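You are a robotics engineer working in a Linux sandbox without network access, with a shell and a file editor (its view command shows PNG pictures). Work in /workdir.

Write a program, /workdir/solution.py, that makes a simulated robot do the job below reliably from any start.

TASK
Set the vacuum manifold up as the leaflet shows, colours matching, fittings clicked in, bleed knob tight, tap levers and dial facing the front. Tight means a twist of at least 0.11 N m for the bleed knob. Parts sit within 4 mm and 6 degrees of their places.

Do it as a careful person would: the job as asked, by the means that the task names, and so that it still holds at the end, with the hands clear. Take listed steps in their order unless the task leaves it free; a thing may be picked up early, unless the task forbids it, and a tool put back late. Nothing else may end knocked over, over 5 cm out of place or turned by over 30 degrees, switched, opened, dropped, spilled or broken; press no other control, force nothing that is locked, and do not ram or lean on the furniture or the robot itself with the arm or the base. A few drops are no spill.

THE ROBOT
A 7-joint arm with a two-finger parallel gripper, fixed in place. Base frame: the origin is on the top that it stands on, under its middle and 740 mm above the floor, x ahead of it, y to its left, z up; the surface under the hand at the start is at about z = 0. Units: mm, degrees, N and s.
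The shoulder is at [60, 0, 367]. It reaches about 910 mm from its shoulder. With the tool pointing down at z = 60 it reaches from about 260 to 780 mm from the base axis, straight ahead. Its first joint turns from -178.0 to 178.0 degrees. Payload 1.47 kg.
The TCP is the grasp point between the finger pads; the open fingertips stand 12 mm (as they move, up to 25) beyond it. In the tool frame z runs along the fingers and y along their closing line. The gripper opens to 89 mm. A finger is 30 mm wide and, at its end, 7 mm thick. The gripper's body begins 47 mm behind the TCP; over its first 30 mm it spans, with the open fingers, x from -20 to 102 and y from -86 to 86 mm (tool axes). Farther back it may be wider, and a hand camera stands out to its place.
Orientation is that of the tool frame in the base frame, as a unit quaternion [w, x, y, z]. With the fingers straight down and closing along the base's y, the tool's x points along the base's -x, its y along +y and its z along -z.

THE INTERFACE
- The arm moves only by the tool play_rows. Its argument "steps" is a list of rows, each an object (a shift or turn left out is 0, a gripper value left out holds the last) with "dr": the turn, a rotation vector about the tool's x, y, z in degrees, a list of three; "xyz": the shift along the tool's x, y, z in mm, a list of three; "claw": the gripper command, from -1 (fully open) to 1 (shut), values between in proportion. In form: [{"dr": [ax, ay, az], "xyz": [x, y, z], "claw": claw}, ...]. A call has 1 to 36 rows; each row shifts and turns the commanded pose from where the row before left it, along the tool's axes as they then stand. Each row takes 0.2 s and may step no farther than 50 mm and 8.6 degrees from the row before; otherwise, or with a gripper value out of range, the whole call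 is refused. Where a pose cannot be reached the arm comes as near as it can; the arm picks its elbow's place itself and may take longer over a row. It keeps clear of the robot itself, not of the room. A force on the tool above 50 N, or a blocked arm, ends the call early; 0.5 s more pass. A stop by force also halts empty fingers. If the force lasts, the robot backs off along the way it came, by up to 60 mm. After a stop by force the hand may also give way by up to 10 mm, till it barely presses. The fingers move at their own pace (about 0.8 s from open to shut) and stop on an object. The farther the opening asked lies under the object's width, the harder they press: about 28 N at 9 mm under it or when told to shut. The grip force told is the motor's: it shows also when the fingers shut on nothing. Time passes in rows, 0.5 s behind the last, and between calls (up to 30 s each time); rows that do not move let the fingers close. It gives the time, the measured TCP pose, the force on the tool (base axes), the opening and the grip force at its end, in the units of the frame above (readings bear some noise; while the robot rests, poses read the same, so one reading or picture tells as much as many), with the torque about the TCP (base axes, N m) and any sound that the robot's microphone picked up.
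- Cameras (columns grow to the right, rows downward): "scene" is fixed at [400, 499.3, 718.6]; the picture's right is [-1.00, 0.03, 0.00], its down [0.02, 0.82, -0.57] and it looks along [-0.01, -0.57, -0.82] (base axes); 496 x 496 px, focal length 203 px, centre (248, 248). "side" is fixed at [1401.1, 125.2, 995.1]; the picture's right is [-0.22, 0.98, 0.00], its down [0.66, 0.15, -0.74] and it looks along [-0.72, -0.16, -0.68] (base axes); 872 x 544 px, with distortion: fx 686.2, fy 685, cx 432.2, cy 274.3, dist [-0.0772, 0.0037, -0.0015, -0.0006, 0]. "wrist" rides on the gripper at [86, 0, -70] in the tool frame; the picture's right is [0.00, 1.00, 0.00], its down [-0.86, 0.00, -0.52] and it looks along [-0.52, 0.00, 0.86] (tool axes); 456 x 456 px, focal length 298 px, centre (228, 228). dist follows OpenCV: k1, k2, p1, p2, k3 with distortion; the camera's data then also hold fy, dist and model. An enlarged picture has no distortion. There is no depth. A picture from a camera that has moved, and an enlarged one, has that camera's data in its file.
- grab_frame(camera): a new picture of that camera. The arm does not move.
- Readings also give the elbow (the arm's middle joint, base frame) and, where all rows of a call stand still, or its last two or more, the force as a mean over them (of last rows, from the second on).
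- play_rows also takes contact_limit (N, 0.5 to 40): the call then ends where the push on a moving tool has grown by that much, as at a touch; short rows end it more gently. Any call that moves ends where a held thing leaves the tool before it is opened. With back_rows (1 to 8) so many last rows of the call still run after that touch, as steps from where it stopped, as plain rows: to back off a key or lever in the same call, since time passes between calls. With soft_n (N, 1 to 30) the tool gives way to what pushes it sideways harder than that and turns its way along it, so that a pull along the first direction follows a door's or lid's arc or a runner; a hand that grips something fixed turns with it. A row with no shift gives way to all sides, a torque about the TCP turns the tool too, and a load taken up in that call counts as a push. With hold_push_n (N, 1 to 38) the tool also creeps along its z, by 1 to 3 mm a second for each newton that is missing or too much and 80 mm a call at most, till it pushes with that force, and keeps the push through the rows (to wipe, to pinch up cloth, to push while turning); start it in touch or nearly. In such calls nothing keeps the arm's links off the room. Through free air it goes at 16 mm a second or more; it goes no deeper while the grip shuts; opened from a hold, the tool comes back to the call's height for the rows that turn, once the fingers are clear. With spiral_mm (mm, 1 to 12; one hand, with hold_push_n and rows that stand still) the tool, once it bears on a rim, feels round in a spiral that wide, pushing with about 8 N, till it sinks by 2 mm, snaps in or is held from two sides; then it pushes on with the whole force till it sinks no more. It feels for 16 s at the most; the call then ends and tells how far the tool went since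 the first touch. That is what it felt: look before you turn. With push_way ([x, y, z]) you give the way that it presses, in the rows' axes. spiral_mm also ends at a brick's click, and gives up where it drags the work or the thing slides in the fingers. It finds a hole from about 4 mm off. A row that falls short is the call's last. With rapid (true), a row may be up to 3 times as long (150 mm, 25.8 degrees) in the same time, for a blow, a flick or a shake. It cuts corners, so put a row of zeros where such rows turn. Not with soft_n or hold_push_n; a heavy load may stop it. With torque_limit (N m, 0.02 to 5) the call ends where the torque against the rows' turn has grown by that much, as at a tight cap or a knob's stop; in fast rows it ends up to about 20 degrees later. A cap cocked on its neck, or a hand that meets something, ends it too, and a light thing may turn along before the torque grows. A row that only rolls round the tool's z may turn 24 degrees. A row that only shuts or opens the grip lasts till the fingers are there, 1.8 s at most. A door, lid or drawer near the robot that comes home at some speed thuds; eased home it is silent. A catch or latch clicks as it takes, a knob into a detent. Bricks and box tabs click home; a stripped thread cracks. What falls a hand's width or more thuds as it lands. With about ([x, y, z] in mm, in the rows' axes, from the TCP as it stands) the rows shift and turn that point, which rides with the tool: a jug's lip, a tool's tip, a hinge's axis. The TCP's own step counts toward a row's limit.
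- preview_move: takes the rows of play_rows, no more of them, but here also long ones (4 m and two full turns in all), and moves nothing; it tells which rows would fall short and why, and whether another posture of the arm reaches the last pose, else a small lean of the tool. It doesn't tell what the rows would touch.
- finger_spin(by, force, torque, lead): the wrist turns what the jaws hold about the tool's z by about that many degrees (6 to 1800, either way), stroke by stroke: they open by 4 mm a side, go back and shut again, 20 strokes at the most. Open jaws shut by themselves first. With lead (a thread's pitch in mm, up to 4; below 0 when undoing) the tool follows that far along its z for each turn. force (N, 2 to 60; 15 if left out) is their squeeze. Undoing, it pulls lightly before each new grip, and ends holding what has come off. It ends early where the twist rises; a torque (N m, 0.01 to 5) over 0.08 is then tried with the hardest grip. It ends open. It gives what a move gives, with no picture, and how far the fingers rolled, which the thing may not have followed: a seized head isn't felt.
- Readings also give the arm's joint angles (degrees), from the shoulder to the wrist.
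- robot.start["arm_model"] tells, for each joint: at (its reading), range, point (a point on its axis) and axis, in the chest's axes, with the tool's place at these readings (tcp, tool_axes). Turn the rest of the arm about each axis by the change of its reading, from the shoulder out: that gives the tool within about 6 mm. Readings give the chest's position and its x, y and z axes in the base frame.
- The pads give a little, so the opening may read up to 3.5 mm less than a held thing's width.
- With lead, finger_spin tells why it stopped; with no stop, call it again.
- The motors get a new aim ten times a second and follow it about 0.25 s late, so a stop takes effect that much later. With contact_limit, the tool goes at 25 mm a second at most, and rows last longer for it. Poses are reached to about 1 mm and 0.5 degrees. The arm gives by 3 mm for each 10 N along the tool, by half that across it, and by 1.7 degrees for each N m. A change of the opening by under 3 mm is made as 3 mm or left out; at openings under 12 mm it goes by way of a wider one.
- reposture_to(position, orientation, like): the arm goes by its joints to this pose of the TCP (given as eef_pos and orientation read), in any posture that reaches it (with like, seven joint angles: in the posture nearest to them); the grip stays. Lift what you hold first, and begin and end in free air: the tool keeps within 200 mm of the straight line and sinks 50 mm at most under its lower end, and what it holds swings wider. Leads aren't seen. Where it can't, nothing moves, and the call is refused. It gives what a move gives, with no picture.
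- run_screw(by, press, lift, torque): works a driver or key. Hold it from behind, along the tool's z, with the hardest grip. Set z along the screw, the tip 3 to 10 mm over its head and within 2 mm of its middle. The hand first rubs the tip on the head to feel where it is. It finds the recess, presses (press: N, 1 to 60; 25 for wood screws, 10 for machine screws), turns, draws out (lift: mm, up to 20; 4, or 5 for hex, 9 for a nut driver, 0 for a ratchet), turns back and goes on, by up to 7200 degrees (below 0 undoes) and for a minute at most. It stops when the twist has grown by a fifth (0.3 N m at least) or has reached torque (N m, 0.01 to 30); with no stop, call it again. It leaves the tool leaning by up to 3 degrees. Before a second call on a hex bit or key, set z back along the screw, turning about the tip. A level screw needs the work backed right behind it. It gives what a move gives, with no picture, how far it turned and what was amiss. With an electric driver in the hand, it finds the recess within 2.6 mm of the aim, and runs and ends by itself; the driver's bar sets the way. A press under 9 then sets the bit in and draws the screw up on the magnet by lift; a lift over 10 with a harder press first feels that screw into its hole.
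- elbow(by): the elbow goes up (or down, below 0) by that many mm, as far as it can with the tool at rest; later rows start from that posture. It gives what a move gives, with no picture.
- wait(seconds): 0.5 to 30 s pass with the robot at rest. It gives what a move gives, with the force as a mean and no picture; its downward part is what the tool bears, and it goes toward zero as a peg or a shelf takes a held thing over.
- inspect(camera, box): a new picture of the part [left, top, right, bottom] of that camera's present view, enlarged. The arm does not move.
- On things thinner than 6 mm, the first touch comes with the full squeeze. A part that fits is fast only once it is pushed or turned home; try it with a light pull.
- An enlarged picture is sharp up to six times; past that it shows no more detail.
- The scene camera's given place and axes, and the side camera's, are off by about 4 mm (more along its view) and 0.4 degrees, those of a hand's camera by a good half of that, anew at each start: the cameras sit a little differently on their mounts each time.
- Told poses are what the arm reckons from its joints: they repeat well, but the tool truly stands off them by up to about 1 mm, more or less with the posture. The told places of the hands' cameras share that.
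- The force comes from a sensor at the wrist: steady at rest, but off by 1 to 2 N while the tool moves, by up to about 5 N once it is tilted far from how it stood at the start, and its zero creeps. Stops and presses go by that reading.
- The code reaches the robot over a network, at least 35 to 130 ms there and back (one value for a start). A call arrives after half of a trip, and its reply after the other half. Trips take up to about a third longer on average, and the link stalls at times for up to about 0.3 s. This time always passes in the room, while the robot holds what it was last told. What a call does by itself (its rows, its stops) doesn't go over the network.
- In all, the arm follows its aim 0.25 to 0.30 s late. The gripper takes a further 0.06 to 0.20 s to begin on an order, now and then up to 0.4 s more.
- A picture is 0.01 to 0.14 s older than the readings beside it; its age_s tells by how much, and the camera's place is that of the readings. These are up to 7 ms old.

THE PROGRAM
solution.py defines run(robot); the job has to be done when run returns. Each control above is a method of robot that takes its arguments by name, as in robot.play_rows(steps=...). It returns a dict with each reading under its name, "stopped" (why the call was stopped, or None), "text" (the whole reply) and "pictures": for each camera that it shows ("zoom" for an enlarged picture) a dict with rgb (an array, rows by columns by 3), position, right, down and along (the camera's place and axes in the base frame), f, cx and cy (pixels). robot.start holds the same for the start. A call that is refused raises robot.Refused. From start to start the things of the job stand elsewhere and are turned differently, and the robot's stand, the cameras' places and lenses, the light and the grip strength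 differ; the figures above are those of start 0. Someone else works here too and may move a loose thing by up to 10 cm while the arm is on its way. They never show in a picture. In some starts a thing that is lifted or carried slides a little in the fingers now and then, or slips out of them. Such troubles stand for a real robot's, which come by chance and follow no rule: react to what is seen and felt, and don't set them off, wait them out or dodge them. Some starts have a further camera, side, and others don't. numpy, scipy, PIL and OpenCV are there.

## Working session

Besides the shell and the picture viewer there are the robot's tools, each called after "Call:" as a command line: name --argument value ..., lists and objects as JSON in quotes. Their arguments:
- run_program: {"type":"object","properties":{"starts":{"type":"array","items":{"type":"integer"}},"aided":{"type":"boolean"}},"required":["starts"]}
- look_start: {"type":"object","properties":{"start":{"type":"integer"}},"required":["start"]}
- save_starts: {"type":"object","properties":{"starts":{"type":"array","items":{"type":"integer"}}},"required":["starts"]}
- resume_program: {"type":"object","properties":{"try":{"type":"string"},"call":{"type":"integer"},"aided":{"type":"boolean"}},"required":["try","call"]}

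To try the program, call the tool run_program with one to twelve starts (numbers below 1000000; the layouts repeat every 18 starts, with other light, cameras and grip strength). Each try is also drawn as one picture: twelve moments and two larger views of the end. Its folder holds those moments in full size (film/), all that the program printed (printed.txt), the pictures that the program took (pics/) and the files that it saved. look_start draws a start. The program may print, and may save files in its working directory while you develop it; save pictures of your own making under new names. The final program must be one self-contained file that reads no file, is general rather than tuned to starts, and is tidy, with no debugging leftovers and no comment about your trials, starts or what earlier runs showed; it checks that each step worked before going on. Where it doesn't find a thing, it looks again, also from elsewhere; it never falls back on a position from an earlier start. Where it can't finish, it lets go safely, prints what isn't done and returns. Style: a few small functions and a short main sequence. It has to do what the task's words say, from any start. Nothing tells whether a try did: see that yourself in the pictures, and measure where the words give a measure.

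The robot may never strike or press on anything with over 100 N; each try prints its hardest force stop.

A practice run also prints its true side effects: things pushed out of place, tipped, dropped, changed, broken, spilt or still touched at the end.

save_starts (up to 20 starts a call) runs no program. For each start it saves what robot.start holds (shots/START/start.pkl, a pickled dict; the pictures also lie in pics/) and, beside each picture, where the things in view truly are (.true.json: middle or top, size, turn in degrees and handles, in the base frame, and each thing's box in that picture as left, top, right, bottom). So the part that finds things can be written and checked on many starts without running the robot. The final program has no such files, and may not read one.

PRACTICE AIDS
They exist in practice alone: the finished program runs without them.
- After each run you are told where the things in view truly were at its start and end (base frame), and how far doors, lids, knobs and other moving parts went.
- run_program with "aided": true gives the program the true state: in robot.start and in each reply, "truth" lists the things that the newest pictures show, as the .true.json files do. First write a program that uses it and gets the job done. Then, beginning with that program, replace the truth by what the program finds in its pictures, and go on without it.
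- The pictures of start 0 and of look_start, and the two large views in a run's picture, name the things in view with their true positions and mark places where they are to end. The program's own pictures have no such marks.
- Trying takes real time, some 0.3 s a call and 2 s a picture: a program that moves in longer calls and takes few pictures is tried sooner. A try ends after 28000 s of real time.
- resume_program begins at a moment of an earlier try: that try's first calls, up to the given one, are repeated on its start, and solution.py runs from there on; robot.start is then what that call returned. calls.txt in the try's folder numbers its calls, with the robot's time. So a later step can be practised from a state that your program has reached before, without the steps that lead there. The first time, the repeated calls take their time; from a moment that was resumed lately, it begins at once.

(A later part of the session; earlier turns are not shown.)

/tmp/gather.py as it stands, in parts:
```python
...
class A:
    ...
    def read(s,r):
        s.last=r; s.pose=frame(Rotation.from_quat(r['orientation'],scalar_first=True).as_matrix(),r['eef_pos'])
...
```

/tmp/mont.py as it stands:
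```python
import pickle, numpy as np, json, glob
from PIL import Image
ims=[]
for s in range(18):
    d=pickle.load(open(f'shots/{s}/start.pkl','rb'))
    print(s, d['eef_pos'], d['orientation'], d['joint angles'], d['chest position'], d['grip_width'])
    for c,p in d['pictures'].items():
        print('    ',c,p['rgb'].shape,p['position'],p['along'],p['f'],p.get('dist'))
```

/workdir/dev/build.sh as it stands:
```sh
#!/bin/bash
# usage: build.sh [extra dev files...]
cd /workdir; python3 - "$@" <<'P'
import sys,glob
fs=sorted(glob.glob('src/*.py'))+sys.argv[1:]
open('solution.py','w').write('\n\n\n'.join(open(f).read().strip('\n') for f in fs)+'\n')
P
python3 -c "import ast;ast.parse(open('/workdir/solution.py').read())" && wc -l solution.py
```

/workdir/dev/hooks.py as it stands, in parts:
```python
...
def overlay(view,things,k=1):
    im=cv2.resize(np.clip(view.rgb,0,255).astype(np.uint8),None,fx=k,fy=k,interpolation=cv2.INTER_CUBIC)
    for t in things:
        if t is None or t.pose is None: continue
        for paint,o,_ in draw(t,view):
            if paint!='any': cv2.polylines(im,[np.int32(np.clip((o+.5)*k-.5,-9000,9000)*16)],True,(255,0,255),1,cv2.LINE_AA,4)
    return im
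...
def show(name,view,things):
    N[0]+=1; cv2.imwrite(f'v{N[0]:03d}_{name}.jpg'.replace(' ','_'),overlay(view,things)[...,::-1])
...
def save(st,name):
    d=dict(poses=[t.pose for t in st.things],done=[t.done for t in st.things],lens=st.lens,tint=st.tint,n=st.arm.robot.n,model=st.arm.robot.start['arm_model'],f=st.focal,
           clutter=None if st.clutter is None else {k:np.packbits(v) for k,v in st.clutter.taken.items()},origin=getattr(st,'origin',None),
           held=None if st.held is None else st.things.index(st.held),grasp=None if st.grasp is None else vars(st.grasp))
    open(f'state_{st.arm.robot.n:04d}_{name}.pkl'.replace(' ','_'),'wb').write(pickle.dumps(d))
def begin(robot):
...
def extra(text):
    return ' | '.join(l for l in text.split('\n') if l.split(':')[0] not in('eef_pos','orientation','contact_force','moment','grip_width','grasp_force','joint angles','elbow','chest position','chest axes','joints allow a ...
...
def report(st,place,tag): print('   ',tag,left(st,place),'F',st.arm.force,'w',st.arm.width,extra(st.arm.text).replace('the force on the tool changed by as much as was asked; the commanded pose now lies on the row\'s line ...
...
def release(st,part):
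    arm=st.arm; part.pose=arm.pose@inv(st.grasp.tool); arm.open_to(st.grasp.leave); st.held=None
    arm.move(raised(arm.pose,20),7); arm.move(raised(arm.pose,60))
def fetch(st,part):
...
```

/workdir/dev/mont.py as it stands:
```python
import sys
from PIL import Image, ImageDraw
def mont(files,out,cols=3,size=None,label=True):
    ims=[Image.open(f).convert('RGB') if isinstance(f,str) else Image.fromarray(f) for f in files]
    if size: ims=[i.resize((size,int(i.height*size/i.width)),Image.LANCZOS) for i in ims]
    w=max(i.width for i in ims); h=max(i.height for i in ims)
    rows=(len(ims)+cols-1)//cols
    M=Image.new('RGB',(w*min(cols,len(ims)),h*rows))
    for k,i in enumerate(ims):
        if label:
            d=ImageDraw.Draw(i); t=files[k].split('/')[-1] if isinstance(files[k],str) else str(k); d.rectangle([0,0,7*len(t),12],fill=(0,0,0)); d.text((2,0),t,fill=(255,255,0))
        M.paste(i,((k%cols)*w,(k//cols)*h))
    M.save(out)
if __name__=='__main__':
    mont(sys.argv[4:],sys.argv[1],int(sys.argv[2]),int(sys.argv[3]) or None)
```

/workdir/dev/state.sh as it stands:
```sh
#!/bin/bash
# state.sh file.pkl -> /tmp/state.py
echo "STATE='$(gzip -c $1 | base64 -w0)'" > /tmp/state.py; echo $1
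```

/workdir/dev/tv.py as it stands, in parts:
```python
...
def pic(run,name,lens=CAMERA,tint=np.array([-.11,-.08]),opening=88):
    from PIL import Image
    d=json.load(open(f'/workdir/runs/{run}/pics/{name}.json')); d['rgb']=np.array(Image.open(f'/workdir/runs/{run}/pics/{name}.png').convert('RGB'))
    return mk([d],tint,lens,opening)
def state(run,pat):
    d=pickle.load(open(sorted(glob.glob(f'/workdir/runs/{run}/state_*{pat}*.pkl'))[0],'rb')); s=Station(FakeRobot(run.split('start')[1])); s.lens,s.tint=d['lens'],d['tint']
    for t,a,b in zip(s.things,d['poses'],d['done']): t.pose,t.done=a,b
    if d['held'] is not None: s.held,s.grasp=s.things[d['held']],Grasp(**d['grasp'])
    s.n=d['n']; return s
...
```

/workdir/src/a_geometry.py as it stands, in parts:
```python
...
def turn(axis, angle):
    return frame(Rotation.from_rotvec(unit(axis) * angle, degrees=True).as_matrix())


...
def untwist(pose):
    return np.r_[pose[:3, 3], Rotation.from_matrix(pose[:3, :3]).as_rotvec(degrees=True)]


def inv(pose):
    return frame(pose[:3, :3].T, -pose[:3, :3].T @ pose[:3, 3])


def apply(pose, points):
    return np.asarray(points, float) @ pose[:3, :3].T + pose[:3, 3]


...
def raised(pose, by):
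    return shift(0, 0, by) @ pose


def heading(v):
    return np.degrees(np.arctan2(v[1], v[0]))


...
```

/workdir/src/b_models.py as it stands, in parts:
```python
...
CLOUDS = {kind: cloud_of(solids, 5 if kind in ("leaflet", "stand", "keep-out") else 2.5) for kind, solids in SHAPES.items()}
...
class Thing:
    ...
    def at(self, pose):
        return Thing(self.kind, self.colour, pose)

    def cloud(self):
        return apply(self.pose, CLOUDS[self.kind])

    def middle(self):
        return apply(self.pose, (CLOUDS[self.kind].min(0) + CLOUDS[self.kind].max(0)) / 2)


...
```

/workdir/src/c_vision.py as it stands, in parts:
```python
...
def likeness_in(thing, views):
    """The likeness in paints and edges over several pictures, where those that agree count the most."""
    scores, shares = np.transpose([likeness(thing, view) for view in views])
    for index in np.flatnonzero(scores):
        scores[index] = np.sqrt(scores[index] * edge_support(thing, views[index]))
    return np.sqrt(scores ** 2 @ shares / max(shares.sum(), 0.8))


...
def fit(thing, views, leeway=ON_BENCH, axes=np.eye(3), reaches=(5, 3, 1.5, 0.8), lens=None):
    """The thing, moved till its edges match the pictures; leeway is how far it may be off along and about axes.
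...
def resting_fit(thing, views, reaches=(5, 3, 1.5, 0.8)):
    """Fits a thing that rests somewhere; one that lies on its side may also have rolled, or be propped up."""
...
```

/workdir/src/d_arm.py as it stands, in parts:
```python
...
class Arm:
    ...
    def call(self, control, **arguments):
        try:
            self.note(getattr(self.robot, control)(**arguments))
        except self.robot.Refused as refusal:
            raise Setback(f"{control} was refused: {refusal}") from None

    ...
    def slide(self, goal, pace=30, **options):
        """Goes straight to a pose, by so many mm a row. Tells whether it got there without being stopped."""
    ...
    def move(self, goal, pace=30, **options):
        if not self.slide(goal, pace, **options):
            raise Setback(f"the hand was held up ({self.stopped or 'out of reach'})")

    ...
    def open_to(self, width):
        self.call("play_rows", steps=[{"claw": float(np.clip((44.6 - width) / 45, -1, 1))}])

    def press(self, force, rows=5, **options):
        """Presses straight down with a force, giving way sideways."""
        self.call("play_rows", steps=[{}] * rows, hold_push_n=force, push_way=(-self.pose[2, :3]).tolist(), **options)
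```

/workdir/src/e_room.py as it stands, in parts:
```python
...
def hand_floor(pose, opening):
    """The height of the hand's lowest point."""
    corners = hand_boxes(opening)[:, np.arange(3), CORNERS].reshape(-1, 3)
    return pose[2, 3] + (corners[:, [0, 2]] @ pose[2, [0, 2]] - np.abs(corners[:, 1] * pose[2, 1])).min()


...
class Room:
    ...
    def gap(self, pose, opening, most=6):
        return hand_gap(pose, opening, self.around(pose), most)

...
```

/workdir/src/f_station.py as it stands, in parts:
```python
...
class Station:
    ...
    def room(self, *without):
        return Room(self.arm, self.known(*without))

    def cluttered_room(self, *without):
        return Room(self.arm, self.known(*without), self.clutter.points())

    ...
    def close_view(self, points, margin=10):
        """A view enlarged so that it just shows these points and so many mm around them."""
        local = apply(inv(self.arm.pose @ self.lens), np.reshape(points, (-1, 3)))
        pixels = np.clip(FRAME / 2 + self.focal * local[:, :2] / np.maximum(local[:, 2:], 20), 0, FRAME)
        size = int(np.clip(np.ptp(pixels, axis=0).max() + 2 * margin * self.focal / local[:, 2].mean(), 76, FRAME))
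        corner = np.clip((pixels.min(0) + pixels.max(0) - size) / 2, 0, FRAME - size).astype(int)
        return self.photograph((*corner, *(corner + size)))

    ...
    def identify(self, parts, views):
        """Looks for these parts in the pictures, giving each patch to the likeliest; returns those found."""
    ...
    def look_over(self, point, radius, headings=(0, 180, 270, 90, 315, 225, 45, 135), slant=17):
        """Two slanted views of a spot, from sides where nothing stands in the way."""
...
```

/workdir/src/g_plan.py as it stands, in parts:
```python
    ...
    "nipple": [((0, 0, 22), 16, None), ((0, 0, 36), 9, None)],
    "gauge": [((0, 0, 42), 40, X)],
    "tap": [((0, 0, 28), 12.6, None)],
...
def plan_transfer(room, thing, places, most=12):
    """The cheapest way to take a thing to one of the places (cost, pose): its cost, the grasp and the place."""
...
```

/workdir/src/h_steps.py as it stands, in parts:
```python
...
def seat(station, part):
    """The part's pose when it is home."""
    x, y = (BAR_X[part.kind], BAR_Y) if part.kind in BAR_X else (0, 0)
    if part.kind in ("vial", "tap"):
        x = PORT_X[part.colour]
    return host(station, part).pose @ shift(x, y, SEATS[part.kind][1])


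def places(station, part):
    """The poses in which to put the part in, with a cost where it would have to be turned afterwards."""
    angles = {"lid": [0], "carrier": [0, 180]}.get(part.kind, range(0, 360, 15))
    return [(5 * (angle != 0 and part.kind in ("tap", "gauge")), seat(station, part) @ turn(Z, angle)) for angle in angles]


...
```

View /tmp/m.png

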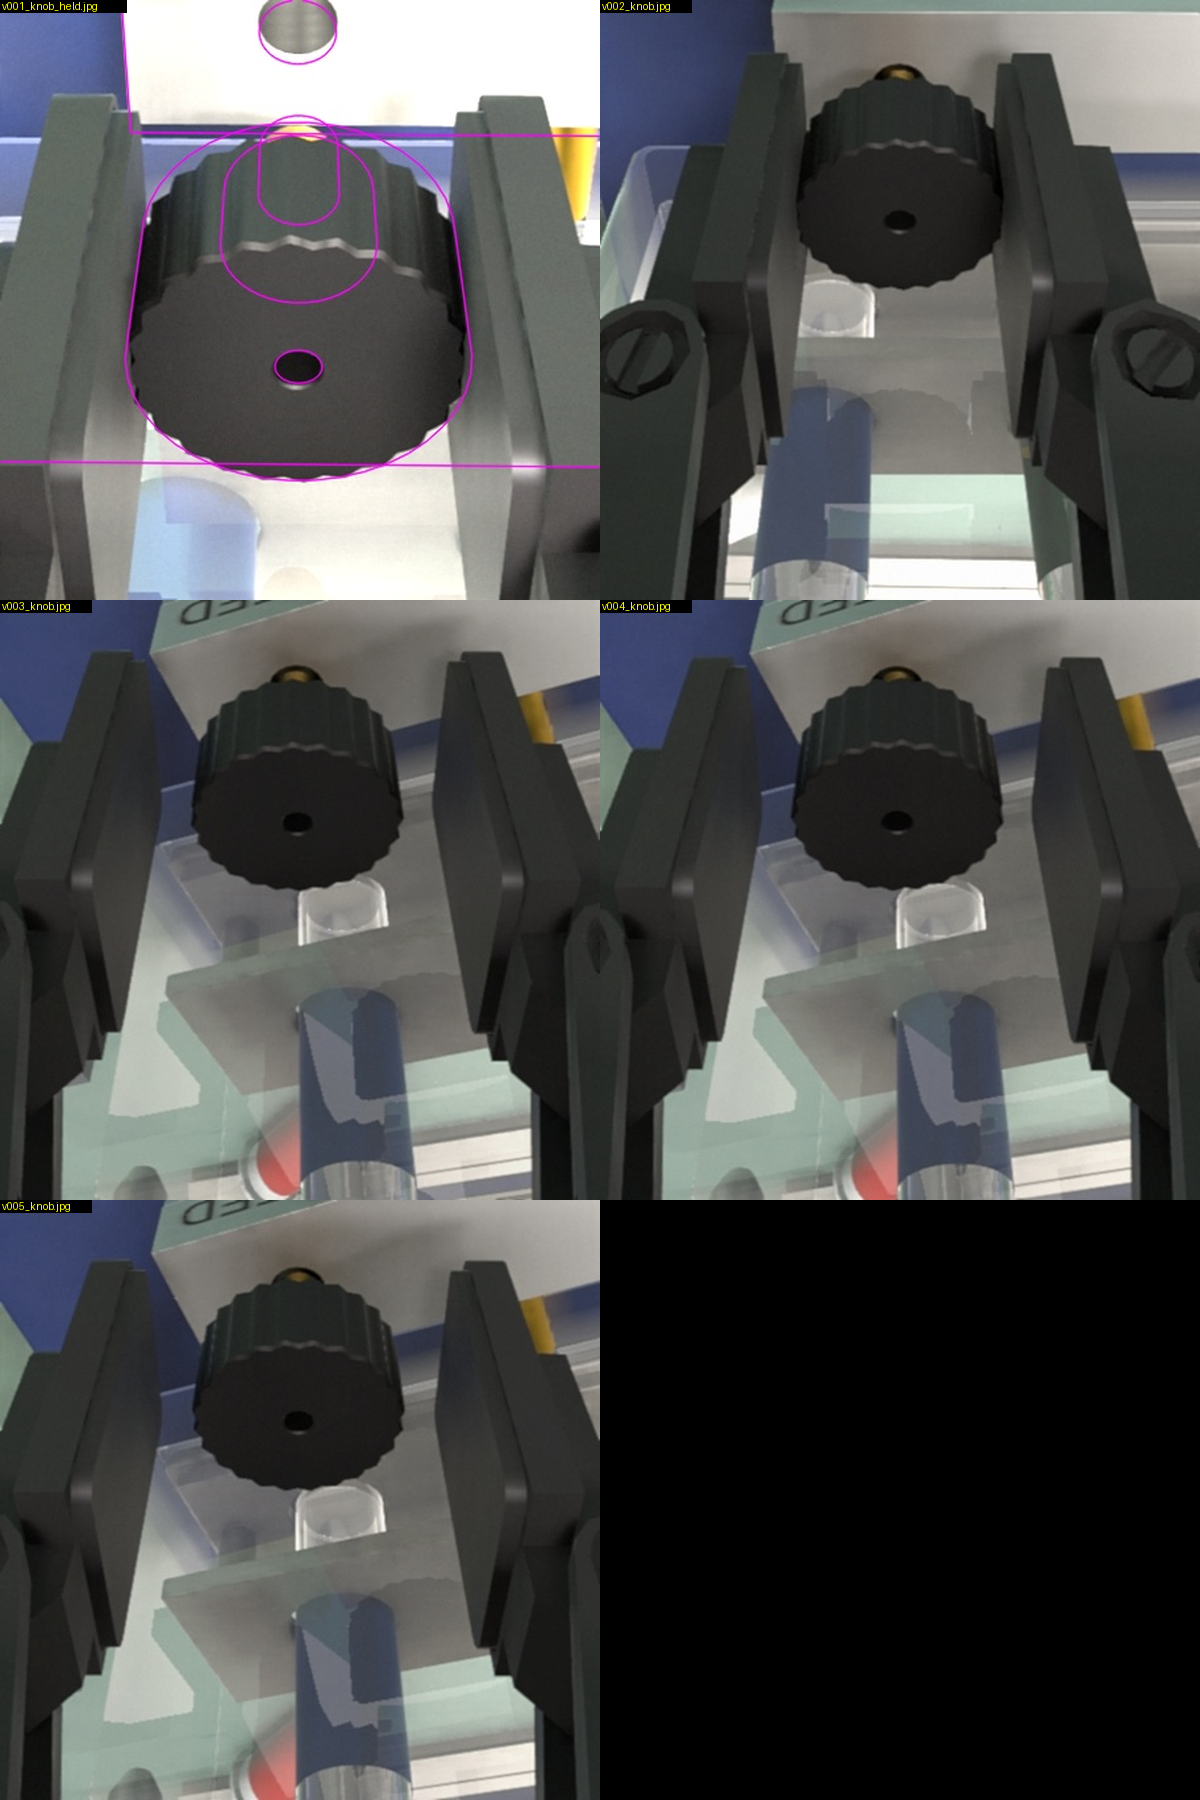

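```bash
cd /workdir; dev/state.sh runs/013_start0/state_0326_knob_on.pkl
cat > /tmp/x.py <<'E'
def run(robot):
    st=begin(robot); arm=st.arm
    part=st.part('knob'); place=seat(st,part); part.pose=arm.pose@inv(st.grasp.tool)
    p0=arm.pose.copy(); print('gap',[ (a,round(st.room().gap(p0@turn(Z,a),42,20),1),round(st.room().gap(raised(p0,-5)@turn(Z,a),42,20),1)) for a in range(-50,51,10)])
    arm.open_to(40); z=0
    for k in range(40):
        arm.move(raised(p0,z)@turn(Z,-20))
        arm.call('finger_spin',by=40,force=15,torque=0.13,lead=1)
        z=arm.pose[2,3]-p0[2,3]
        t=extra(arm.text); 
        if k%3==0 or 'fingers rolled: 40' not in t or len(t)>90: print(k,round(z,2),arm.moment,t)
        if k%9==8:
            f=fit(part,[v:=st.close_view(part.cloud(),20)],(.01,.01,5,.01,.01,.01)); show('knob',v,[f]); print('  height',f.pose[2,3]-place[2,3])
        if 'fingers rolled: 40' not in t and 'fingers rolled: 39' not in t: break
    f=fit(part,[v:=st.close_view(part.cloud(),20)],(.01,.01,5,.01,.01,.01)); show('knob',v,[f]); print('  height',f.pose[2,3]-place[2,3])
    save(st,'knob spun')
E
dev/build.sh dev/hooks.py /tmp/state.py /tmp/x.py
```

```text
runs/013_start0/state_0326_knob_on.pkl
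1262 solution.py
```

Call:
resume_program --try "013_start0" --call 326

```text
start 0: the program ran to its end; ended at 782 s after 86 calls; force stops 0; side effects: none; picture: runs/014_start0/film.png
truly, at the start (base frame, mm): vial carrier middle [770.0, -81.0, 38.0], turned -94.0 degrees; manifold lid middle [678.0, -222.0, 22.0], turned -88.0 degrees; red vial middle [441.0, -41.0, 30.0], turned -175.0 degrees; yellow vial middle [477.0, 23.0, 30.0], turned -148.0 degrees; green vial middle [98.0, -160.0, 30.0], turned 165.0 degrees; blue vial middle [317.0, -25.0, 30.0], turned -172.0 degrees; red tap middle [263.0, -267.0, 28.0], turned 180.0 degrees; red cartridge middle [378.0, -349.0, 9.0], turned 39.0 degrees; yellow tap middle [263.0, -215.0, 28.0], turned 180.0 degrees; yellow cartridge middle [191.0, -353.0, 9.0], turned 19.0 degrees; green tap middle [263.0, -163.0, 28.0], turned 180.0 degrees; green cartridge middle [134.0, -255.0, 9.0], turned -128.0 degrees; blue tap middle [264.0, -111.0, 28.0], turned 180.0 degrees; blue cartridge middle [197.0, -53.0, 9.0], turned 124.0 degrees; brass hose nipple middle [481.0, -308.0, 8.0], turned 115.0 degrees; small dial gauge middle [347.0, 54.0, 11.0], turned 104.0 degrees
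truly, at the end (base frame, mm): vial carrier middle [500.0, -233.0, 55.0], turned 0.0 degrees; manifold lid middle [499.0, -232.0, 99.0], turned 180.0 degrees; red vial middle [579.0, -233.0, 51.0], turned 73.0 degrees; yellow vial middle [536.0, -232.0, 51.0], turned 107.0 degrees; blue vial middle [420.0, -233.0, 51.0], turned -127.0 degrees; red tap middle [263.0, -267.0, 28.0], turned 180.0 degrees; red cartridge middle [378.0, -349.0, 9.0], turned 39.0 degrees; yellow tap middle [263.0, -215.0, 28.0], turned 180.0 degrees; yellow cartridge middle [191.0, -353.0, 9.0], turned 19.0 degrees; green tap middle [263.0, -163.0, 28.0], turned 180.0 degrees; green cartridge middle [134.0, -255.0, 9.0], turned -128.0 degrees; blue tap middle [264.0, -111.0, 28.0], turned 180.0 degrees; blue cartridge middle [197.0, -53.0, 9.0], turned 124.0 degrees; brass hose nipple middle [481.0, -308.0, 8.0], turned 115.0 degrees; small dial gauge middle [347.0, 54.0, 11.0], turned 104.0 degrees; bleed knob middle [434.0, -167.0, 42.0], turned -130.0 degrees
gap [(-50, np.float64(-9.4), np.float64(-9.3)), (-40, np.float64(-5.5), np.float64(-5.5)), (-30, np.float64(-2.4), np.float64(-2.4)), (-20, np.float64(5.5), np.float64(3.3)), (-10, np.float64(8.3), np.float64(3.3)), (0, np.float64(11.7), np.float64(7.9)), (10, np.float64(8.4), np.float64(3.6)), (20, np.float64(6.9), np.float64(3.3)), (30, np.float64(-2.1), np.float64(-2.1)), (40, np.float64(-5.8), np.float64(-5.9)), (50, np.float64(-8.5), np.float64(-8.6))]
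0 0.0 [0.05 0.   0.  ] t: 479.8 | mean force: [0.1, -0.01, -0.02] | fingers rolled: 40.0 | strokes: 1
3 0.1 [ 0.04 -0.04 -0.01] t: 503.1 | mean force: [0.09, -0.09, -0.06] | fingers rolled: 40.0 | strokes: 1
6 -0.1 [ 0.05 -0.01 -0.01] t: 526.4 | mean force: [0.15, -0.19, -0.41] | fingers rolled: 40.0 | strokes: 1
  height 4.059326140592127
9 -0.7 [-0.01  0.02  0.  ] t: 549.5 | mean force: [0.22, -0.06, -0.27] | fingers rolled: 40.0 | strokes: 1
12 -0.4 [ 0.01 -0.03  0.  ] t: 572.8 | mean force: [0.17, 0.17, -0.35] | fingers rolled: 40.0 | strokes: 1
15 -0.5 [ 0.01  0.   -0.01] t: 595.8 | mean force: [0.21, -0.04, -0.2] | fingers rolled: 40.0 | strokes: 1
  height 2.9997753466384083
18 -0.5 [0.01 0.   0.  ] t: 619.4 | mean force: [0.64, -0.05, -0.65] | fingers rolled: 40.0 | strokes: 1
21 -1.6 [ 0.02 -0.03  0.  ] t: 642.6 | mean force: [0.17, 0.02, -0.29] | fingers rolled: 40.0 | strokes: 1
24 -1.7 [ 0.   -0.02  0.  ] t: 665.7 | mean force: [0.36, 0.05, -0.47] | fingers rolled: 40.0 | strokes: 1
  height 1.869189885537125
27 -2.0 [ 0.03 -0.04  0.  ] t: 689.1 | mean force: [0.0, 0.18, -0.42] | fingers rolled: 40.0 | strokes: 1
30 -2.2 [-0.02  0.01  0.  ] t: 712.2 | mean force: [0.06, 0.17, -0.39] | fingers rolled: 40.0 | strokes: 1
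33 -2.1 [ 0.01 -0.01  0.  ] t: 735.1 | mean force: [0.16, 0.06, -0.66] | fingers rolled: 40.0 | strokes: 1
  height 2.5431131910757045
36 -2.7 [-0.01  0.01 -0.01] t: 758.7 | mean force: [0.1, 0.15, -0.07] | fingers rolled: 40.0 | strokes: 1
39 -2.5 [-0.02 -0.06  0.  ] t: 781.8 | mean force: [-0.03, 0.1, -0.19] | fingers rolled: 40.0 | strokes: 1
  height 2.086047363482912
```

```bash
cd /workdir; dev/state.sh runs/014_start0/state_*spun.pkl
cat > /tmp/x.py <<'E'
def run(robot):
    st=begin(robot); arm=st.arm
    part=st.part('knob'); place=seat(st,part); part.pose=place
    p0=arm.pose@turn(Z,-20); z=0; n=0
    for k in range(30):
        arm.move(raised(p0,z)@turn(Z,-20))
        arm.call('finger_spin',by=40,force=15,torque=0.14,lead=1)
        z=arm.pose[2,3]-p0[2,3]
        t=extra(arm.text); 
        odd=len(t)>90 or 'fingers rolled: 40' not in t
        if k%3==0 or odd: print(k,round(z,2),arm.moment,t)
        n+=odd
        if odd and n==1: print(arm.text[-400:]); print({k:v for k,v in arm.robot.wait(seconds=.5).items() if k not in('text','pictures')})
        if n==3: break
    f=fit(part,[v:=st.close_view(part.cloud(),20)],(.01,.01,5,.01,.01,.01)); show('knob',v,[f]); print('  height',f.pose[2,3]-place[2,3])
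    arm.move(p0); arm.move(raised(p0,80)); st.held=None; part.done=True
    save(st,'nipple')
E
dev/build.sh dev/hooks.py /tmp/state.py /tmp/x.py
```

```text
runs/014_start0/state_0412_knob_spun.pkl
1263 solution.py
```

Call:
resume_program --try "014_start0" --call 412

```text
start 0: the program ran to its end; ended at 878 s after 24 calls; force stops 0; side effects: none; picture: runs/015_start0/film.png
truly, at the start (base frame, mm): vial carrier middle [770.0, -81.0, 38.0], turned -94.0 degrees; manifold lid middle [678.0, -222.0, 22.0], turned -88.0 degrees; red vial middle [441.0, -41.0, 30.0], turned -175.0 degrees; yellow vial middle [477.0, 23.0, 30.0], turned -148.0 degrees; green vial middle [98.0, -160.0, 30.0], turned 165.0 degrees; blue vial middle [317.0, -25.0, 30.0], turned -172.0 degrees; red tap middle [263.0, -267.0, 28.0], turned 180.0 degrees; red cartridge middle [378.0, -349.0, 9.0], turned 39.0 degrees; yellow tap middle [263.0, -215.0, 28.0], turned 180.0 degrees; yellow cartridge middle [191.0, -353.0, 9.0], turned 19.0 degrees; green tap middle [263.0, -163.0, 28.0], turned 180.0 degrees; green cartridge middle [134.0, -255.0, 9.0], turned -128.0 degrees; blue tap middle [264.0, -111.0, 28.0], turned 180.0 degrees; blue cartridge middle [197.0, -53.0, 9.0], turned 124.0 degrees; brass hose nipple middle [481.0, -308.0, 8.0], turned 115.0 degrees; small dial gauge middle [347.0, 54.0, 11.0], turned 104.0 degrees
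truly, at the end (base frame, mm): vial carrier middle [500.0, -233.0, 55.0], turned 0.0 degrees; manifold lid middle [499.0, -232.0, 99.0], turned 180.0 degrees; red vial middle [579.0, -233.0, 51.0], turned 73.0 degrees; yellow vial middle [536.0, -232.0, 51.0], turned 107.0 degrees; green vial middle [465.0, -233.0, 51.0], turned 156.0 degrees; blue vial middle [420.0, -233.0, 51.0], turned -127.0 degrees; red tap middle [263.0, -267.0, 28.0], turned 180.0 degrees; red cartridge middle [378.0, -349.0, 9.0], turned 39.0 degrees; yellow tap middle [263.0, -215.0, 28.0], turned 180.0 degrees; yellow cartridge middle [191.0, -353.0, 9.0], turned 19.0 degrees; green tap middle [263.0, -163.0, 28.0], turned 180.0 degrees; green cartridge middle [134.0, -255.0, 9.0], turned -128.0 degrees; blue cartridge middle [197.0, -53.0, 9.0], turned 124.0 degrees; brass hose nipple middle [481.0, -308.0, 8.0], turned 115.0 degrees; small dial gauge middle [347.0, 54.0, 11.0], turned 104.0 degrees; bleed knob middle [434.0, -167.0, 41.0], turned -65.0 degrees
0 -0.2 [-0.04  0.02  0.  ] t: 789.5 | mean force: [0.14, 0.22, -0.23] | fingers rolled: 40.0 | strokes: 1
3 -0.4 [ 0.01 -0.02  0.  ] t: 812.5 | mean force: [0.2, -0.04, -0.05] | fingers rolled: 40.0 | strokes: 1
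6 0.1 [0.01 0.02 0.  ] t: 835.4 | mean force: [0.54, 0.22, -0.18] | fingers rolled: 40.0 | strokes: 1
7 0.3 [-0.01 -0.04 -0.01] t: 849.0 | mean force: [-0.08, 0.02, 0.0] | fingers rolled: 2.0 | strokes: 2 | stopped: the twist at the wrist rose to the torque asked for
rce: [-0.3, 0.1, -0.1]
mean force: [-0.08, 0.02, 0.0]
moment: [-0.01, -0.04, -0.01]
grip_width: 41.2
grasp_force: 0.0
joint angles: [-47.5, 23.7, 19.4, 140.5, -25.0, 17.7, -106.4]
elbow: [183.0, -108.0, 615.1]
chest position: [-0.1, 0.0, 367.0]
chest axes: [[1.0, 0.0, 0.0], [0.0, 1.0, 0.0], [0.0, 0.0, 1.0]]
fingers rolled: 2.0
strokes: 2
stopped: the twist at the wrist rose to the torque asked for
{'stopped': None, 't': 850.1, 'eef_pos': [434.0, -167.4, 67.8], 'orientation': [0.006, 0.638, 0.77, 0.004], 'contact_force': [-0.1, -0.3, -0.2], 'mean force': [-0.05, -0.04, 0.03], 'moment': [0.04, -0.01, 0.0], 'grip_width': 41.2, 'grasp_force': 0.0, 'joint angles': [-47.5, 23.7, 19.4, 140.5, -25.0, 17.7, -106.4], 'elbow': [183.0, -108.0, 615.1], 'chest position': [-0.1, 0.0, 367.0], 'chest axes': [[1.0, 0.0, 0.0], [0.0, 1.0, 0.0], [0.0, 0.0, 1.0]]}
8 0.1 [ 0.01 -0.03  0.01] t: 862.8 | mean force: [0.02, 0.16, 0.01] | fingers rolled: 0.0 | strokes: 2 | stopped: the twist at the wrist rose to the torque asked for
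9 0.4 [-0.02 -0.01  0.  ] t: 875.2 | mean force: [0.02, 0.15, -0.18] | fingers rolled: 0.0 | strokes: 2 | stopped: the twist at the wrist rose to the torque asked for
  height -1.475193435913127
```

```bash
cd /workdir
dev/state.sh runs/015_start0/state_*nipple.pkl
cat > /tmp/x.py <<'E'
def run(robot):
    st=begin(robot); arm=st.arm
    knob=st.part('knob'); knob.pose=seat(st,knob)
    part=st.part('nipple'); place=fetch(st,part)
    arm.slide(raised(place@st.grasp.tool,-3),2,contact_limit=4); report(st,place,'down')
    save(st,'nipple on')
    v=st.close_view(apply(place,CLOUDS[part.kind]),15); show('nipple',v,[])
    for f in (8,14,20,26,32,38):
        arm.press(f,6); report(st,place,f'press {f}')
        if 'click' in arm.text: break
    v=st.close_view(apply(place,CLOUDS[part.kind]),15); show('nipple',v,[part.at(place)])
    save(st,'nipple in')
E
dev/build.sh dev/hooks.py /tmp/state.py /tmp/x.py
```

```text
runs/015_start0/state_0436_nipple.pkl
1258 solution.py
```

Call:
resume_program --try "015_start0" --call 436

```text
start 0: the program ran to its end; ended at 970 s after 61 calls; force stops 0; side effects: sm nipple is still touched; picture: runs/016_start0/film.png
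truly, at the start (base frame, mm): vial carrier middle [770.0, -81.0, 38.0], turned -94.0 degrees; manifold lid middle [678.0, -222.0, 22.0], turned -88.0 degrees; red vial middle [441.0, -41.0, 30.0], turned -175.0 degrees; yellow vial middle [477.0, 23.0, 30.0], turned -148.0 degrees; green vial middle [98.0, -160.0, 30.0], turned 165.0 degrees; blue vial middle [317.0, -25.0, 30.0], turned -172.0 degrees; red tap middle [263.0, -267.0, 28.0], turned 180.0 degrees; red cartridge middle [378.0, -349.0, 9.0], turned 39.0 degrees; yellow tap middle [263.0, -215.0, 28.0], turned 180.0 degrees; yellow cartridge middle [191.0, -353.0, 9.0], turned 19.0 degrees; green tap middle [263.0, -163.0, 28.0], turned 180.0 degrees; green cartridge middle [134.0, -255.0, 9.0], turned -128.0 degrees; blue tap middle [264.0, -111.0, 28.0], turned 180.0 degrees; blue cartridge middle [197.0, -53.0, 9.0], turned 124.0 degrees; brass hose nipple middle [481.0, -308.0, 8.0], turned 115.0 degrees; small dial gauge middle [347.0, 54.0, 11.0], turned 104.0 degrees
truly, at the end (base frame, mm): vial carrier middle [500.0, -233.0, 55.0], turned 0.0 degrees; manifold lid middle [500.0, -232.0, 99.0], turned 180.0 degrees; red vial middle [580.0, -233.0, 51.0], turned 73.0 degrees; yellow vial middle [536.0, -232.0, 51.0], turned 107.0 degrees; blue vial middle [420.0, -233.0, 51.0], turned -127.0 degrees; red tap middle [263.0, -267.0, 28.0], turned 180.0 degrees; red cartridge middle [378.0, -349.0, 9.0], turned 39.0 degrees; yellow tap middle [263.0, -215.0, 28.0], turned 180.0 degrees; yellow cartridge middle [191.0, -353.0, 9.0], turned 19.0 degrees; green tap middle [263.0, -163.0, 28.0], turned 180.0 degrees; green cartridge middle [134.0, -255.0, 9.0], turned -128.0 degrees; blue tap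 middle [264.0, -111.0, 28.0], turned 180.0 degrees; blue cartridge middle [197.0, -53.0, 9.0], turned 124.0 degrees; brass hose nipple middle [566.0, -167.0, 45.0], turned 29.0 degrees; small dial gauge middle [347.0, 54.0, 11.0], turned 104.0 degrees; bleed knob middle [434.0, -167.0, 41.0], turned -65.0 degrees
  detour nipple 10.6
      firm [ 0.15  0.54  0.6  -0.02 -0.   -0.  ] support 0.73
      slid [ 0.22  0.47  0.62 -0.21  0.09 -0.  ] support 0.73
    aside [-0.14  1.23 -0.31] F [1.9 0.  0.7] w 15.6 t: 915.8
nipple cost 4.7 slants 60 30
      firm [-0.06  0.16  0.15 -0.01  0.   -0.  ] support 0.51
      slid [-4.09  0.11 -2.17 -0.05 -2.04 -0.02] support 0.56
    down [-0.09  0.44  1.31] F [ 0.5  0.6 -0.3] w 9.2 t: 958.2 | stopped in row 10: touch
    press 8 [0.07 0.06 1.21] F [-1.2  1.2  7.3] w 9.2 t: 960.3 | mean force: [-1.52, 1.45, 7.47]
    press 14 [0.17 0.01 1.09] F [-4.1  2.4 14. ] w 9.2 t: 962.2 | mean force: [-3.74, 2.29, 12.95]
    press 20 [ 0.11 -0.25  0.94] F [-5.3  3.  19.5] w 9.2 t: 964.0 | mean force: [-5.33, 3.03, 19.19]
    press 26 [-0.02 -0.01 -0.01] F [-9.8  4.7 25.6] w 9.2 t: 965.9 | mean force: [-8.37, 4.32, 25.09] | heard: snap
    press 32 [-0.1   0.12 -0.04] F [-12.7   5.7  32.1] w 9.2 t: 967.8 | mean force: [-12.61, 5.47, 31.38]
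    press 38 [-0.17  0.01 -0.09] F [-14.8   6.5  36. ] w 9.2 t: 969.6 | mean force: [-15.21, 6.44, 36.83]
```

```bash
cd /workdir
sed -i 's/"gauge": \[((0, 0, 42), 40, X)\]/"gauge": [((0, 0, 42), 40, X), ((0, 0, 56), 22, Y)]/' src/g_plan.py
dev/state.sh runs/016_start0/state_*nipple_in.pkl
cat > /tmp/x.py <<'E'
def run(robot):
    st=begin(robot); arm=st.arm
    part=st.part('nipple'); arm.move(seat(st,part)@st.grasp.tool); release(st,part); part.done=True
    save(st,'gauge')
    part=st.part('gauge'); place=fetch(st,part); print('place',untwist(inv(seat(st,part))@place))
    arm.slide(raised(place@st.grasp.tool,-3),2,contact_limit=4); report(st,place,'down')
    v=st.close_view(apply(place,CLOUDS[part.kind]),15); show('gauge',v,[])
    save(st,'gauge on')
    release(st,part); arm.open_to(88)
    views=st.look_over(part.middle(),50,(270,200,340),35)
    f=fit(part,views,(1,1,3,1,1,10)); print('seen',untwist(inv(seat(st,part))@f.pose),likeness_in(f,views)); part.pose=f.pose
    for v in views: show('gauge',v,[part,st.part('nipple'),st.part('knob')])
    save(st,'gauge loose')
    c,g,place=plan_transfer(st.cluttered_room(part),part,[(0,seat(st,part))]); print(c,g)
E
dev/build.sh dev/hooks.py /tmp/state.py /tmp/x.py
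```

```text
runs/016_start0/state_0497_nipple_in.pkl
1260 solution.py
```

Call:
resume_program --try "016_start0" --call 497

```text
start 0: the program crashed; ended at 972 s after 1 calls; force stops 1, the hardest at 57 N; side effects: sm nipple is still touched; picture: runs/017_start0/film.png
truly, at the start (base frame, mm): vial carrier middle [770.0, -81.0, 38.0], turned -94.0 degrees; manifold lid middle [678.0, -222.0, 22.0], turned -88.0 degrees; red vial middle [441.0, -41.0, 30.0], turned -175.0 degrees; yellow vial middle [477.0, 23.0, 30.0], turned -148.0 degrees; green vial middle [98.0, -160.0, 30.0], turned 165.0 degrees; blue vial middle [317.0, -25.0, 30.0], turned -172.0 degrees; red tap middle [263.0, -267.0, 28.0], turned 180.0 degrees; red cartridge middle [378.0, -349.0, 9.0], turned 39.0 degrees; yellow tap middle [263.0, -215.0, 28.0], turned 180.0 degrees; yellow cartridge middle [191.0, -353.0, 9.0], turned 19.0 degrees; green tap middle [263.0, -163.0, 28.0], turned 180.0 degrees; green cartridge middle [134.0, -255.0, 9.0], turned -128.0 degrees; blue tap middle [264.0, -111.0, 28.0], turned 180.0 degrees; blue cartridge middle [197.0, -53.0, 9.0], turned 124.0 degrees; brass hose nipple middle [481.0, -308.0, 8.0], turned 115.0 degrees; small dial gauge middle [347.0, 54.0, 11.0], turned 104.0 degrees
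truly, at the end (base frame, mm): vial carrier middle [500.0, -232.0, 55.0], turned 0.0 degrees; manifold lid middle [499.0, -231.0, 99.0], turned 180.0 degrees; red vial middle [579.0, -232.0, 51.0], turned 73.0 degrees; yellow vial middle [536.0, -231.0, 51.0], turned 107.0 degrees; green vial middle [465.0, -232.0, 51.0], turned 156.0 degrees; blue vial middle [420.0, -233.0, 51.0], turned -127.0 degrees; red cartridge middle [378.0, -349.0, 9.0], turned 39.0 degrees; yellow cartridge middle [191.0, -353.0, 9.0], turned 19.0 degrees; green tap middle [263.0, -163.0, 28.0], turned 180.0 degrees; green cartridge middle [134.0, -255.0, 9.0], turned -128.0 degrees; blue tap middle [264.0, -111.0, 28.0], turned 180.0 degrees; blue cartridge middle [197.0, -53.0, 9.0], turned 124.0 degrees; brass hose nipple middle [566.0, -167.0, 45.0], turned 32.0 degrees; small dial gauge middle [347.0, 54.0, 11.0], turned 104.0 degrees; bleed knob middle [434.0, -167.0, 41.0], turned -65.0 degrees; valve part block middle [500.0, -98.0, 9.0], turned -180.0 degrees
Traceback (most recent call last):
  File "solution.py", line 1249, in run
    part=st.part('nipple'); arm.move(seat(st,part)@st.grasp.tool); release(st,part); part.done=True
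                            ~~~~~~~~^^^^^^^^^^^^^^^^^^^^^^^^^^^^^
  File "solution.py", line 671, in move
    raise Setback(f"the hand was held up ({self.stopped or 'out of reach'})")
<run_path>.Setback: the hand was held up (stopped in row 7: the force on the tool passed its limit at 57 N (the readings are from after the stop); the commanded pose is now the measured one)
```

```bash
cd /workdir
sed -i "s/arm.move(seat(st,part)@st.grasp.tool); release(st,part)/arm.press(1,8); report(st,seat(st,part),'ease'); release(st,part)/" /tmp/x.py
dev/build.sh dev/hooks.py /tmp/state.py /tmp/x.py
```

```text
1260 solution.py
```

Call:
resume_program --try "016_start0" --call 497

```text
start 0: the program crashed; ended at 995 s after 17 calls; force stops 0; side effects: sm gauge is still touched; picture: runs/018_start0/film.png
truly, at the start (base frame, mm): vial carrier middle [770.0, -81.0, 38.0], turned -94.0 degrees; manifold lid middle [678.0, -222.0, 22.0], turned -88.0 degrees; red vial middle [441.0, -41.0, 30.0], turned -175.0 degrees; yellow vial middle [477.0, 23.0, 30.0], turned -148.0 degrees; green vial middle [98.0, -160.0, 30.0], turned 165.0 degrees; blue vial middle [317.0, -25.0, 30.0], turned -172.0 degrees; red tap middle [263.0, -267.0, 28.0], turned 180.0 degrees; red cartridge middle [378.0, -349.0, 9.0], turned 39.0 degrees; yellow tap middle [263.0, -215.0, 28.0], turned 180.0 degrees; yellow cartridge middle [191.0, -353.0, 9.0], turned 19.0 degrees; green tap middle [263.0, -163.0, 28.0], turned 180.0 degrees; green cartridge middle [134.0, -255.0, 9.0], turned -128.0 degrees; blue tap middle [264.0, -111.0, 28.0], turned 180.0 degrees; blue cartridge middle [197.0, -53.0, 9.0], turned 124.0 degrees; brass hose nipple middle [481.0, -308.0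, 8.0], turned 115.0 degrees; small dial gauge middle [347.0, 54.0, 11.0], turned 104.0 degrees
truly, at the end (base frame, mm): vial carrier middle [500.0, -233.0, 55.0], turned 0.0 degrees; manifold lid middle [500.0, -232.0, 99.0], turned 180.0 degrees; red vial middle [580.0, -233.0, 51.0], turned 73.0 degrees; red cartridge middle [378.0, -349.0, 9.0], turned 39.0 degrees; yellow cartridge middle [191.0, -353.0, 9.0], turned 19.0 degrees; green tap middle [263.0, -163.0, 28.0], turned 180.0 degrees; green cartridge middle [134.0, -255.0, 9.0], turned -128.0 degrees; blue tap middle [264.0, -111.0, 28.0], turned 180.0 degrees; blue cartridge middle [197.0, -53.0, 9.0], turned 124.0 degrees; small dial gauge middle [341.0, 113.0, 11.0], turned 103.0 degrees; valve part block middle [500.0, -98.0, 9.0], turned -180.0 degrees; vial block middle [315.0, -188.0, 9.0], turned 180.0 degrees; tap block middle [263.0, -194.0, 9.0], turned 180.0 degrees; cartridge block middle [185.0, -188.0, 9.0], turned 180.0 degrees; manifold tank middle [500.0, -209.0, 49.0], turned -180.0 degrees
    ease [ 0.08 -0.36 -0.07] F [1.4 2.  1.9] w 9.2 t: 972.1 | mean force: [0.06, 2.19, 4.55]
gauge cost 8.5 slants 38 52
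Traceback (most recent call last):
  File "solution.py", line 1251, in run
    part=st.part('gauge'); place=fetch(st,part); print('place',untwist(inv(seat(st,part))@place))
                                 ~~~~~^^^^^^^^^
  File "solution.py", line 1241, in fetch
    pick(st,part,g,views); carry(st,part,place); save(st,f'{part} over'); return place
    ~~~~^^^^^^^^^^^^^^^^^
  File "solution.py", line 1157, in pick
    arm.move(pose, 6, contact_limit=8)
    ~~~~~~~~^^^^^^^^^^^^^^^^^^^^^^^^^^
  File "solution.py", line 671, in move
    raise Setback(f"the hand was held up ({self.stopped or 'out of reach'})")
<run_path>.Setback: the hand was held up (stopped in row 4: the force on the tool changed by as much as was asked; the commanded pose now lies on the row's line, as far along as the tool got)
```

```bash
cd /workdir; ls runs/018_start0/pics; tail -18 runs/018_start0/calls.txt; rm -f /tmp/m.png; python3 dev/mont.py /tmp/m.png 3 450 runs/018_start0/pics/*zoom*.png
```

```text
557_zoom.json
557_zoom.png
565_zoom.json
565_zoom.png
567_zoom.json
567_zoom.png
572_zoom.json
572_zoom.png
497 969.8 s inspect
498 972.1 s play_rows
499 973.1 s play_rows
500 974.4 s play_rows
501 975.6 s play_rows
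502 977.6 s reposture_to
503 979.2 s reposture_to
504 980.8 s reposture_to
505 981.2 s inspect
506 982.9 s reposture_to
507 983.0 s inspect
508 985.8 s play_rows
509 987.7 s reposture_to
510 989.5 s reposture_to
511 991.4 s reposture_to
512 991.5 s inspect
513 992.9 s play_rows
514 994.6 s play_rows
```

View /tmp/m.png

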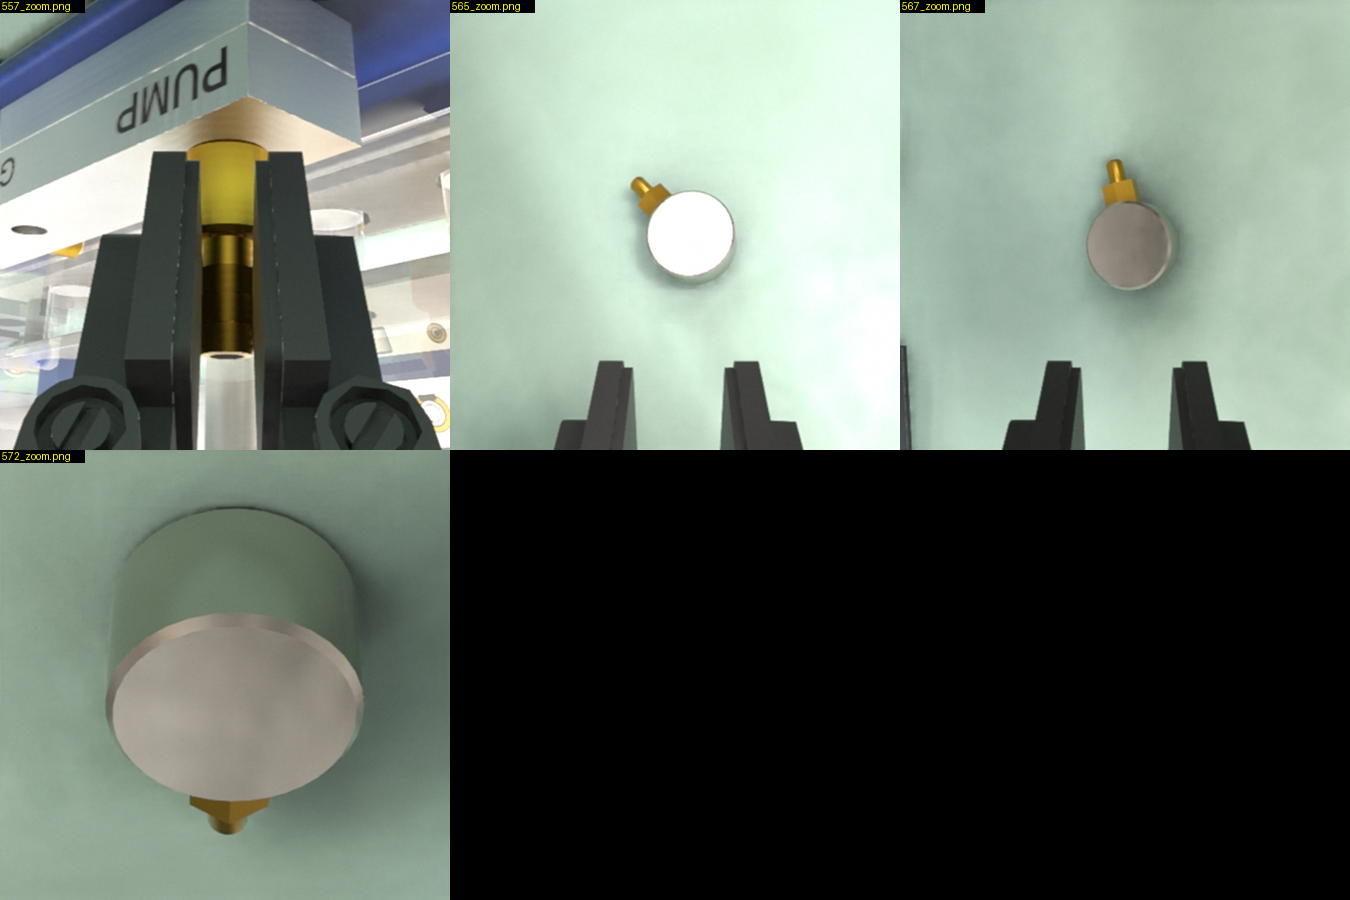

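```bash
cd /workdir; cat > /tmp/t.py <<'E'
exec(open('/workdir/dev/tv.py').read())
s=state('018_start0','gauge'); g=s.part('gauge'); print(g.middle())
vs=[pic('018_start0',n+'_zoom',s.lens,s.tint,o) for n,o in (('565',20),('567',20),('572',54))]
s.identify([g],vs[:2]); print(g.middle(),s.scores,heading(g.pose[:3,2]))
f=resting_fit(g,vs,(3,1.5,.8)); print(f.middle(),likeness_in(f,vs[2:]))
c,gr,pl=plan_transfer(s.cluttered_room(g),g,places(s,g)); print(c,gr,hand_floor(g.pose@gr.tool,gr.wide),hand_floor(g.pose@gr.tool,gr.width)); print(g.pose@gr.tool)
mont([overlay(v,[f]) for v in vs],'/tmp/m.png',3,450)
E
rm -f /tmp/m.png; python3 /tmp/t.py; ls runs/018_start0/film
```

```text
[347.3   53.51  10.98]
[347.11  55.26  10.98] {'gauge': np.float64(0.8789009567048836)} 15.81803833683813
[349.01  55.44  10.97] 0.8263547757403583
00_970s.png
01_970s.png
02_970s.png
03_970s.png
04_970s.png
05_970s.png
06_995s.png
07_995s.png
08_995s.png
09_995s.png
10_995s.png
11_995s.pngTraceback (most recent call last):
  File "/tmp/t.py", line 6, in <module>
    c,gr,pl=plan_transfer(s.cluttered_room(g),g,places(s,g)); print(c,gr,hand_floor(g.pose@gr.tool,gr.wide),hand_floor(g.pose@gr.tool,gr.width)); print(g.pose@gr.tool)
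                          ~~~~~~~~~~~~~~~~^^^
  File "/workdir/src/f_station.py", line 32, in cluttered_room
    return Room(self.arm, self.known(*without), self.clutter.points())
                                                ^^^^^^^^^^^^^^^^^^^
AttributeError: 'NoneType' object has no attribute 'points'
```

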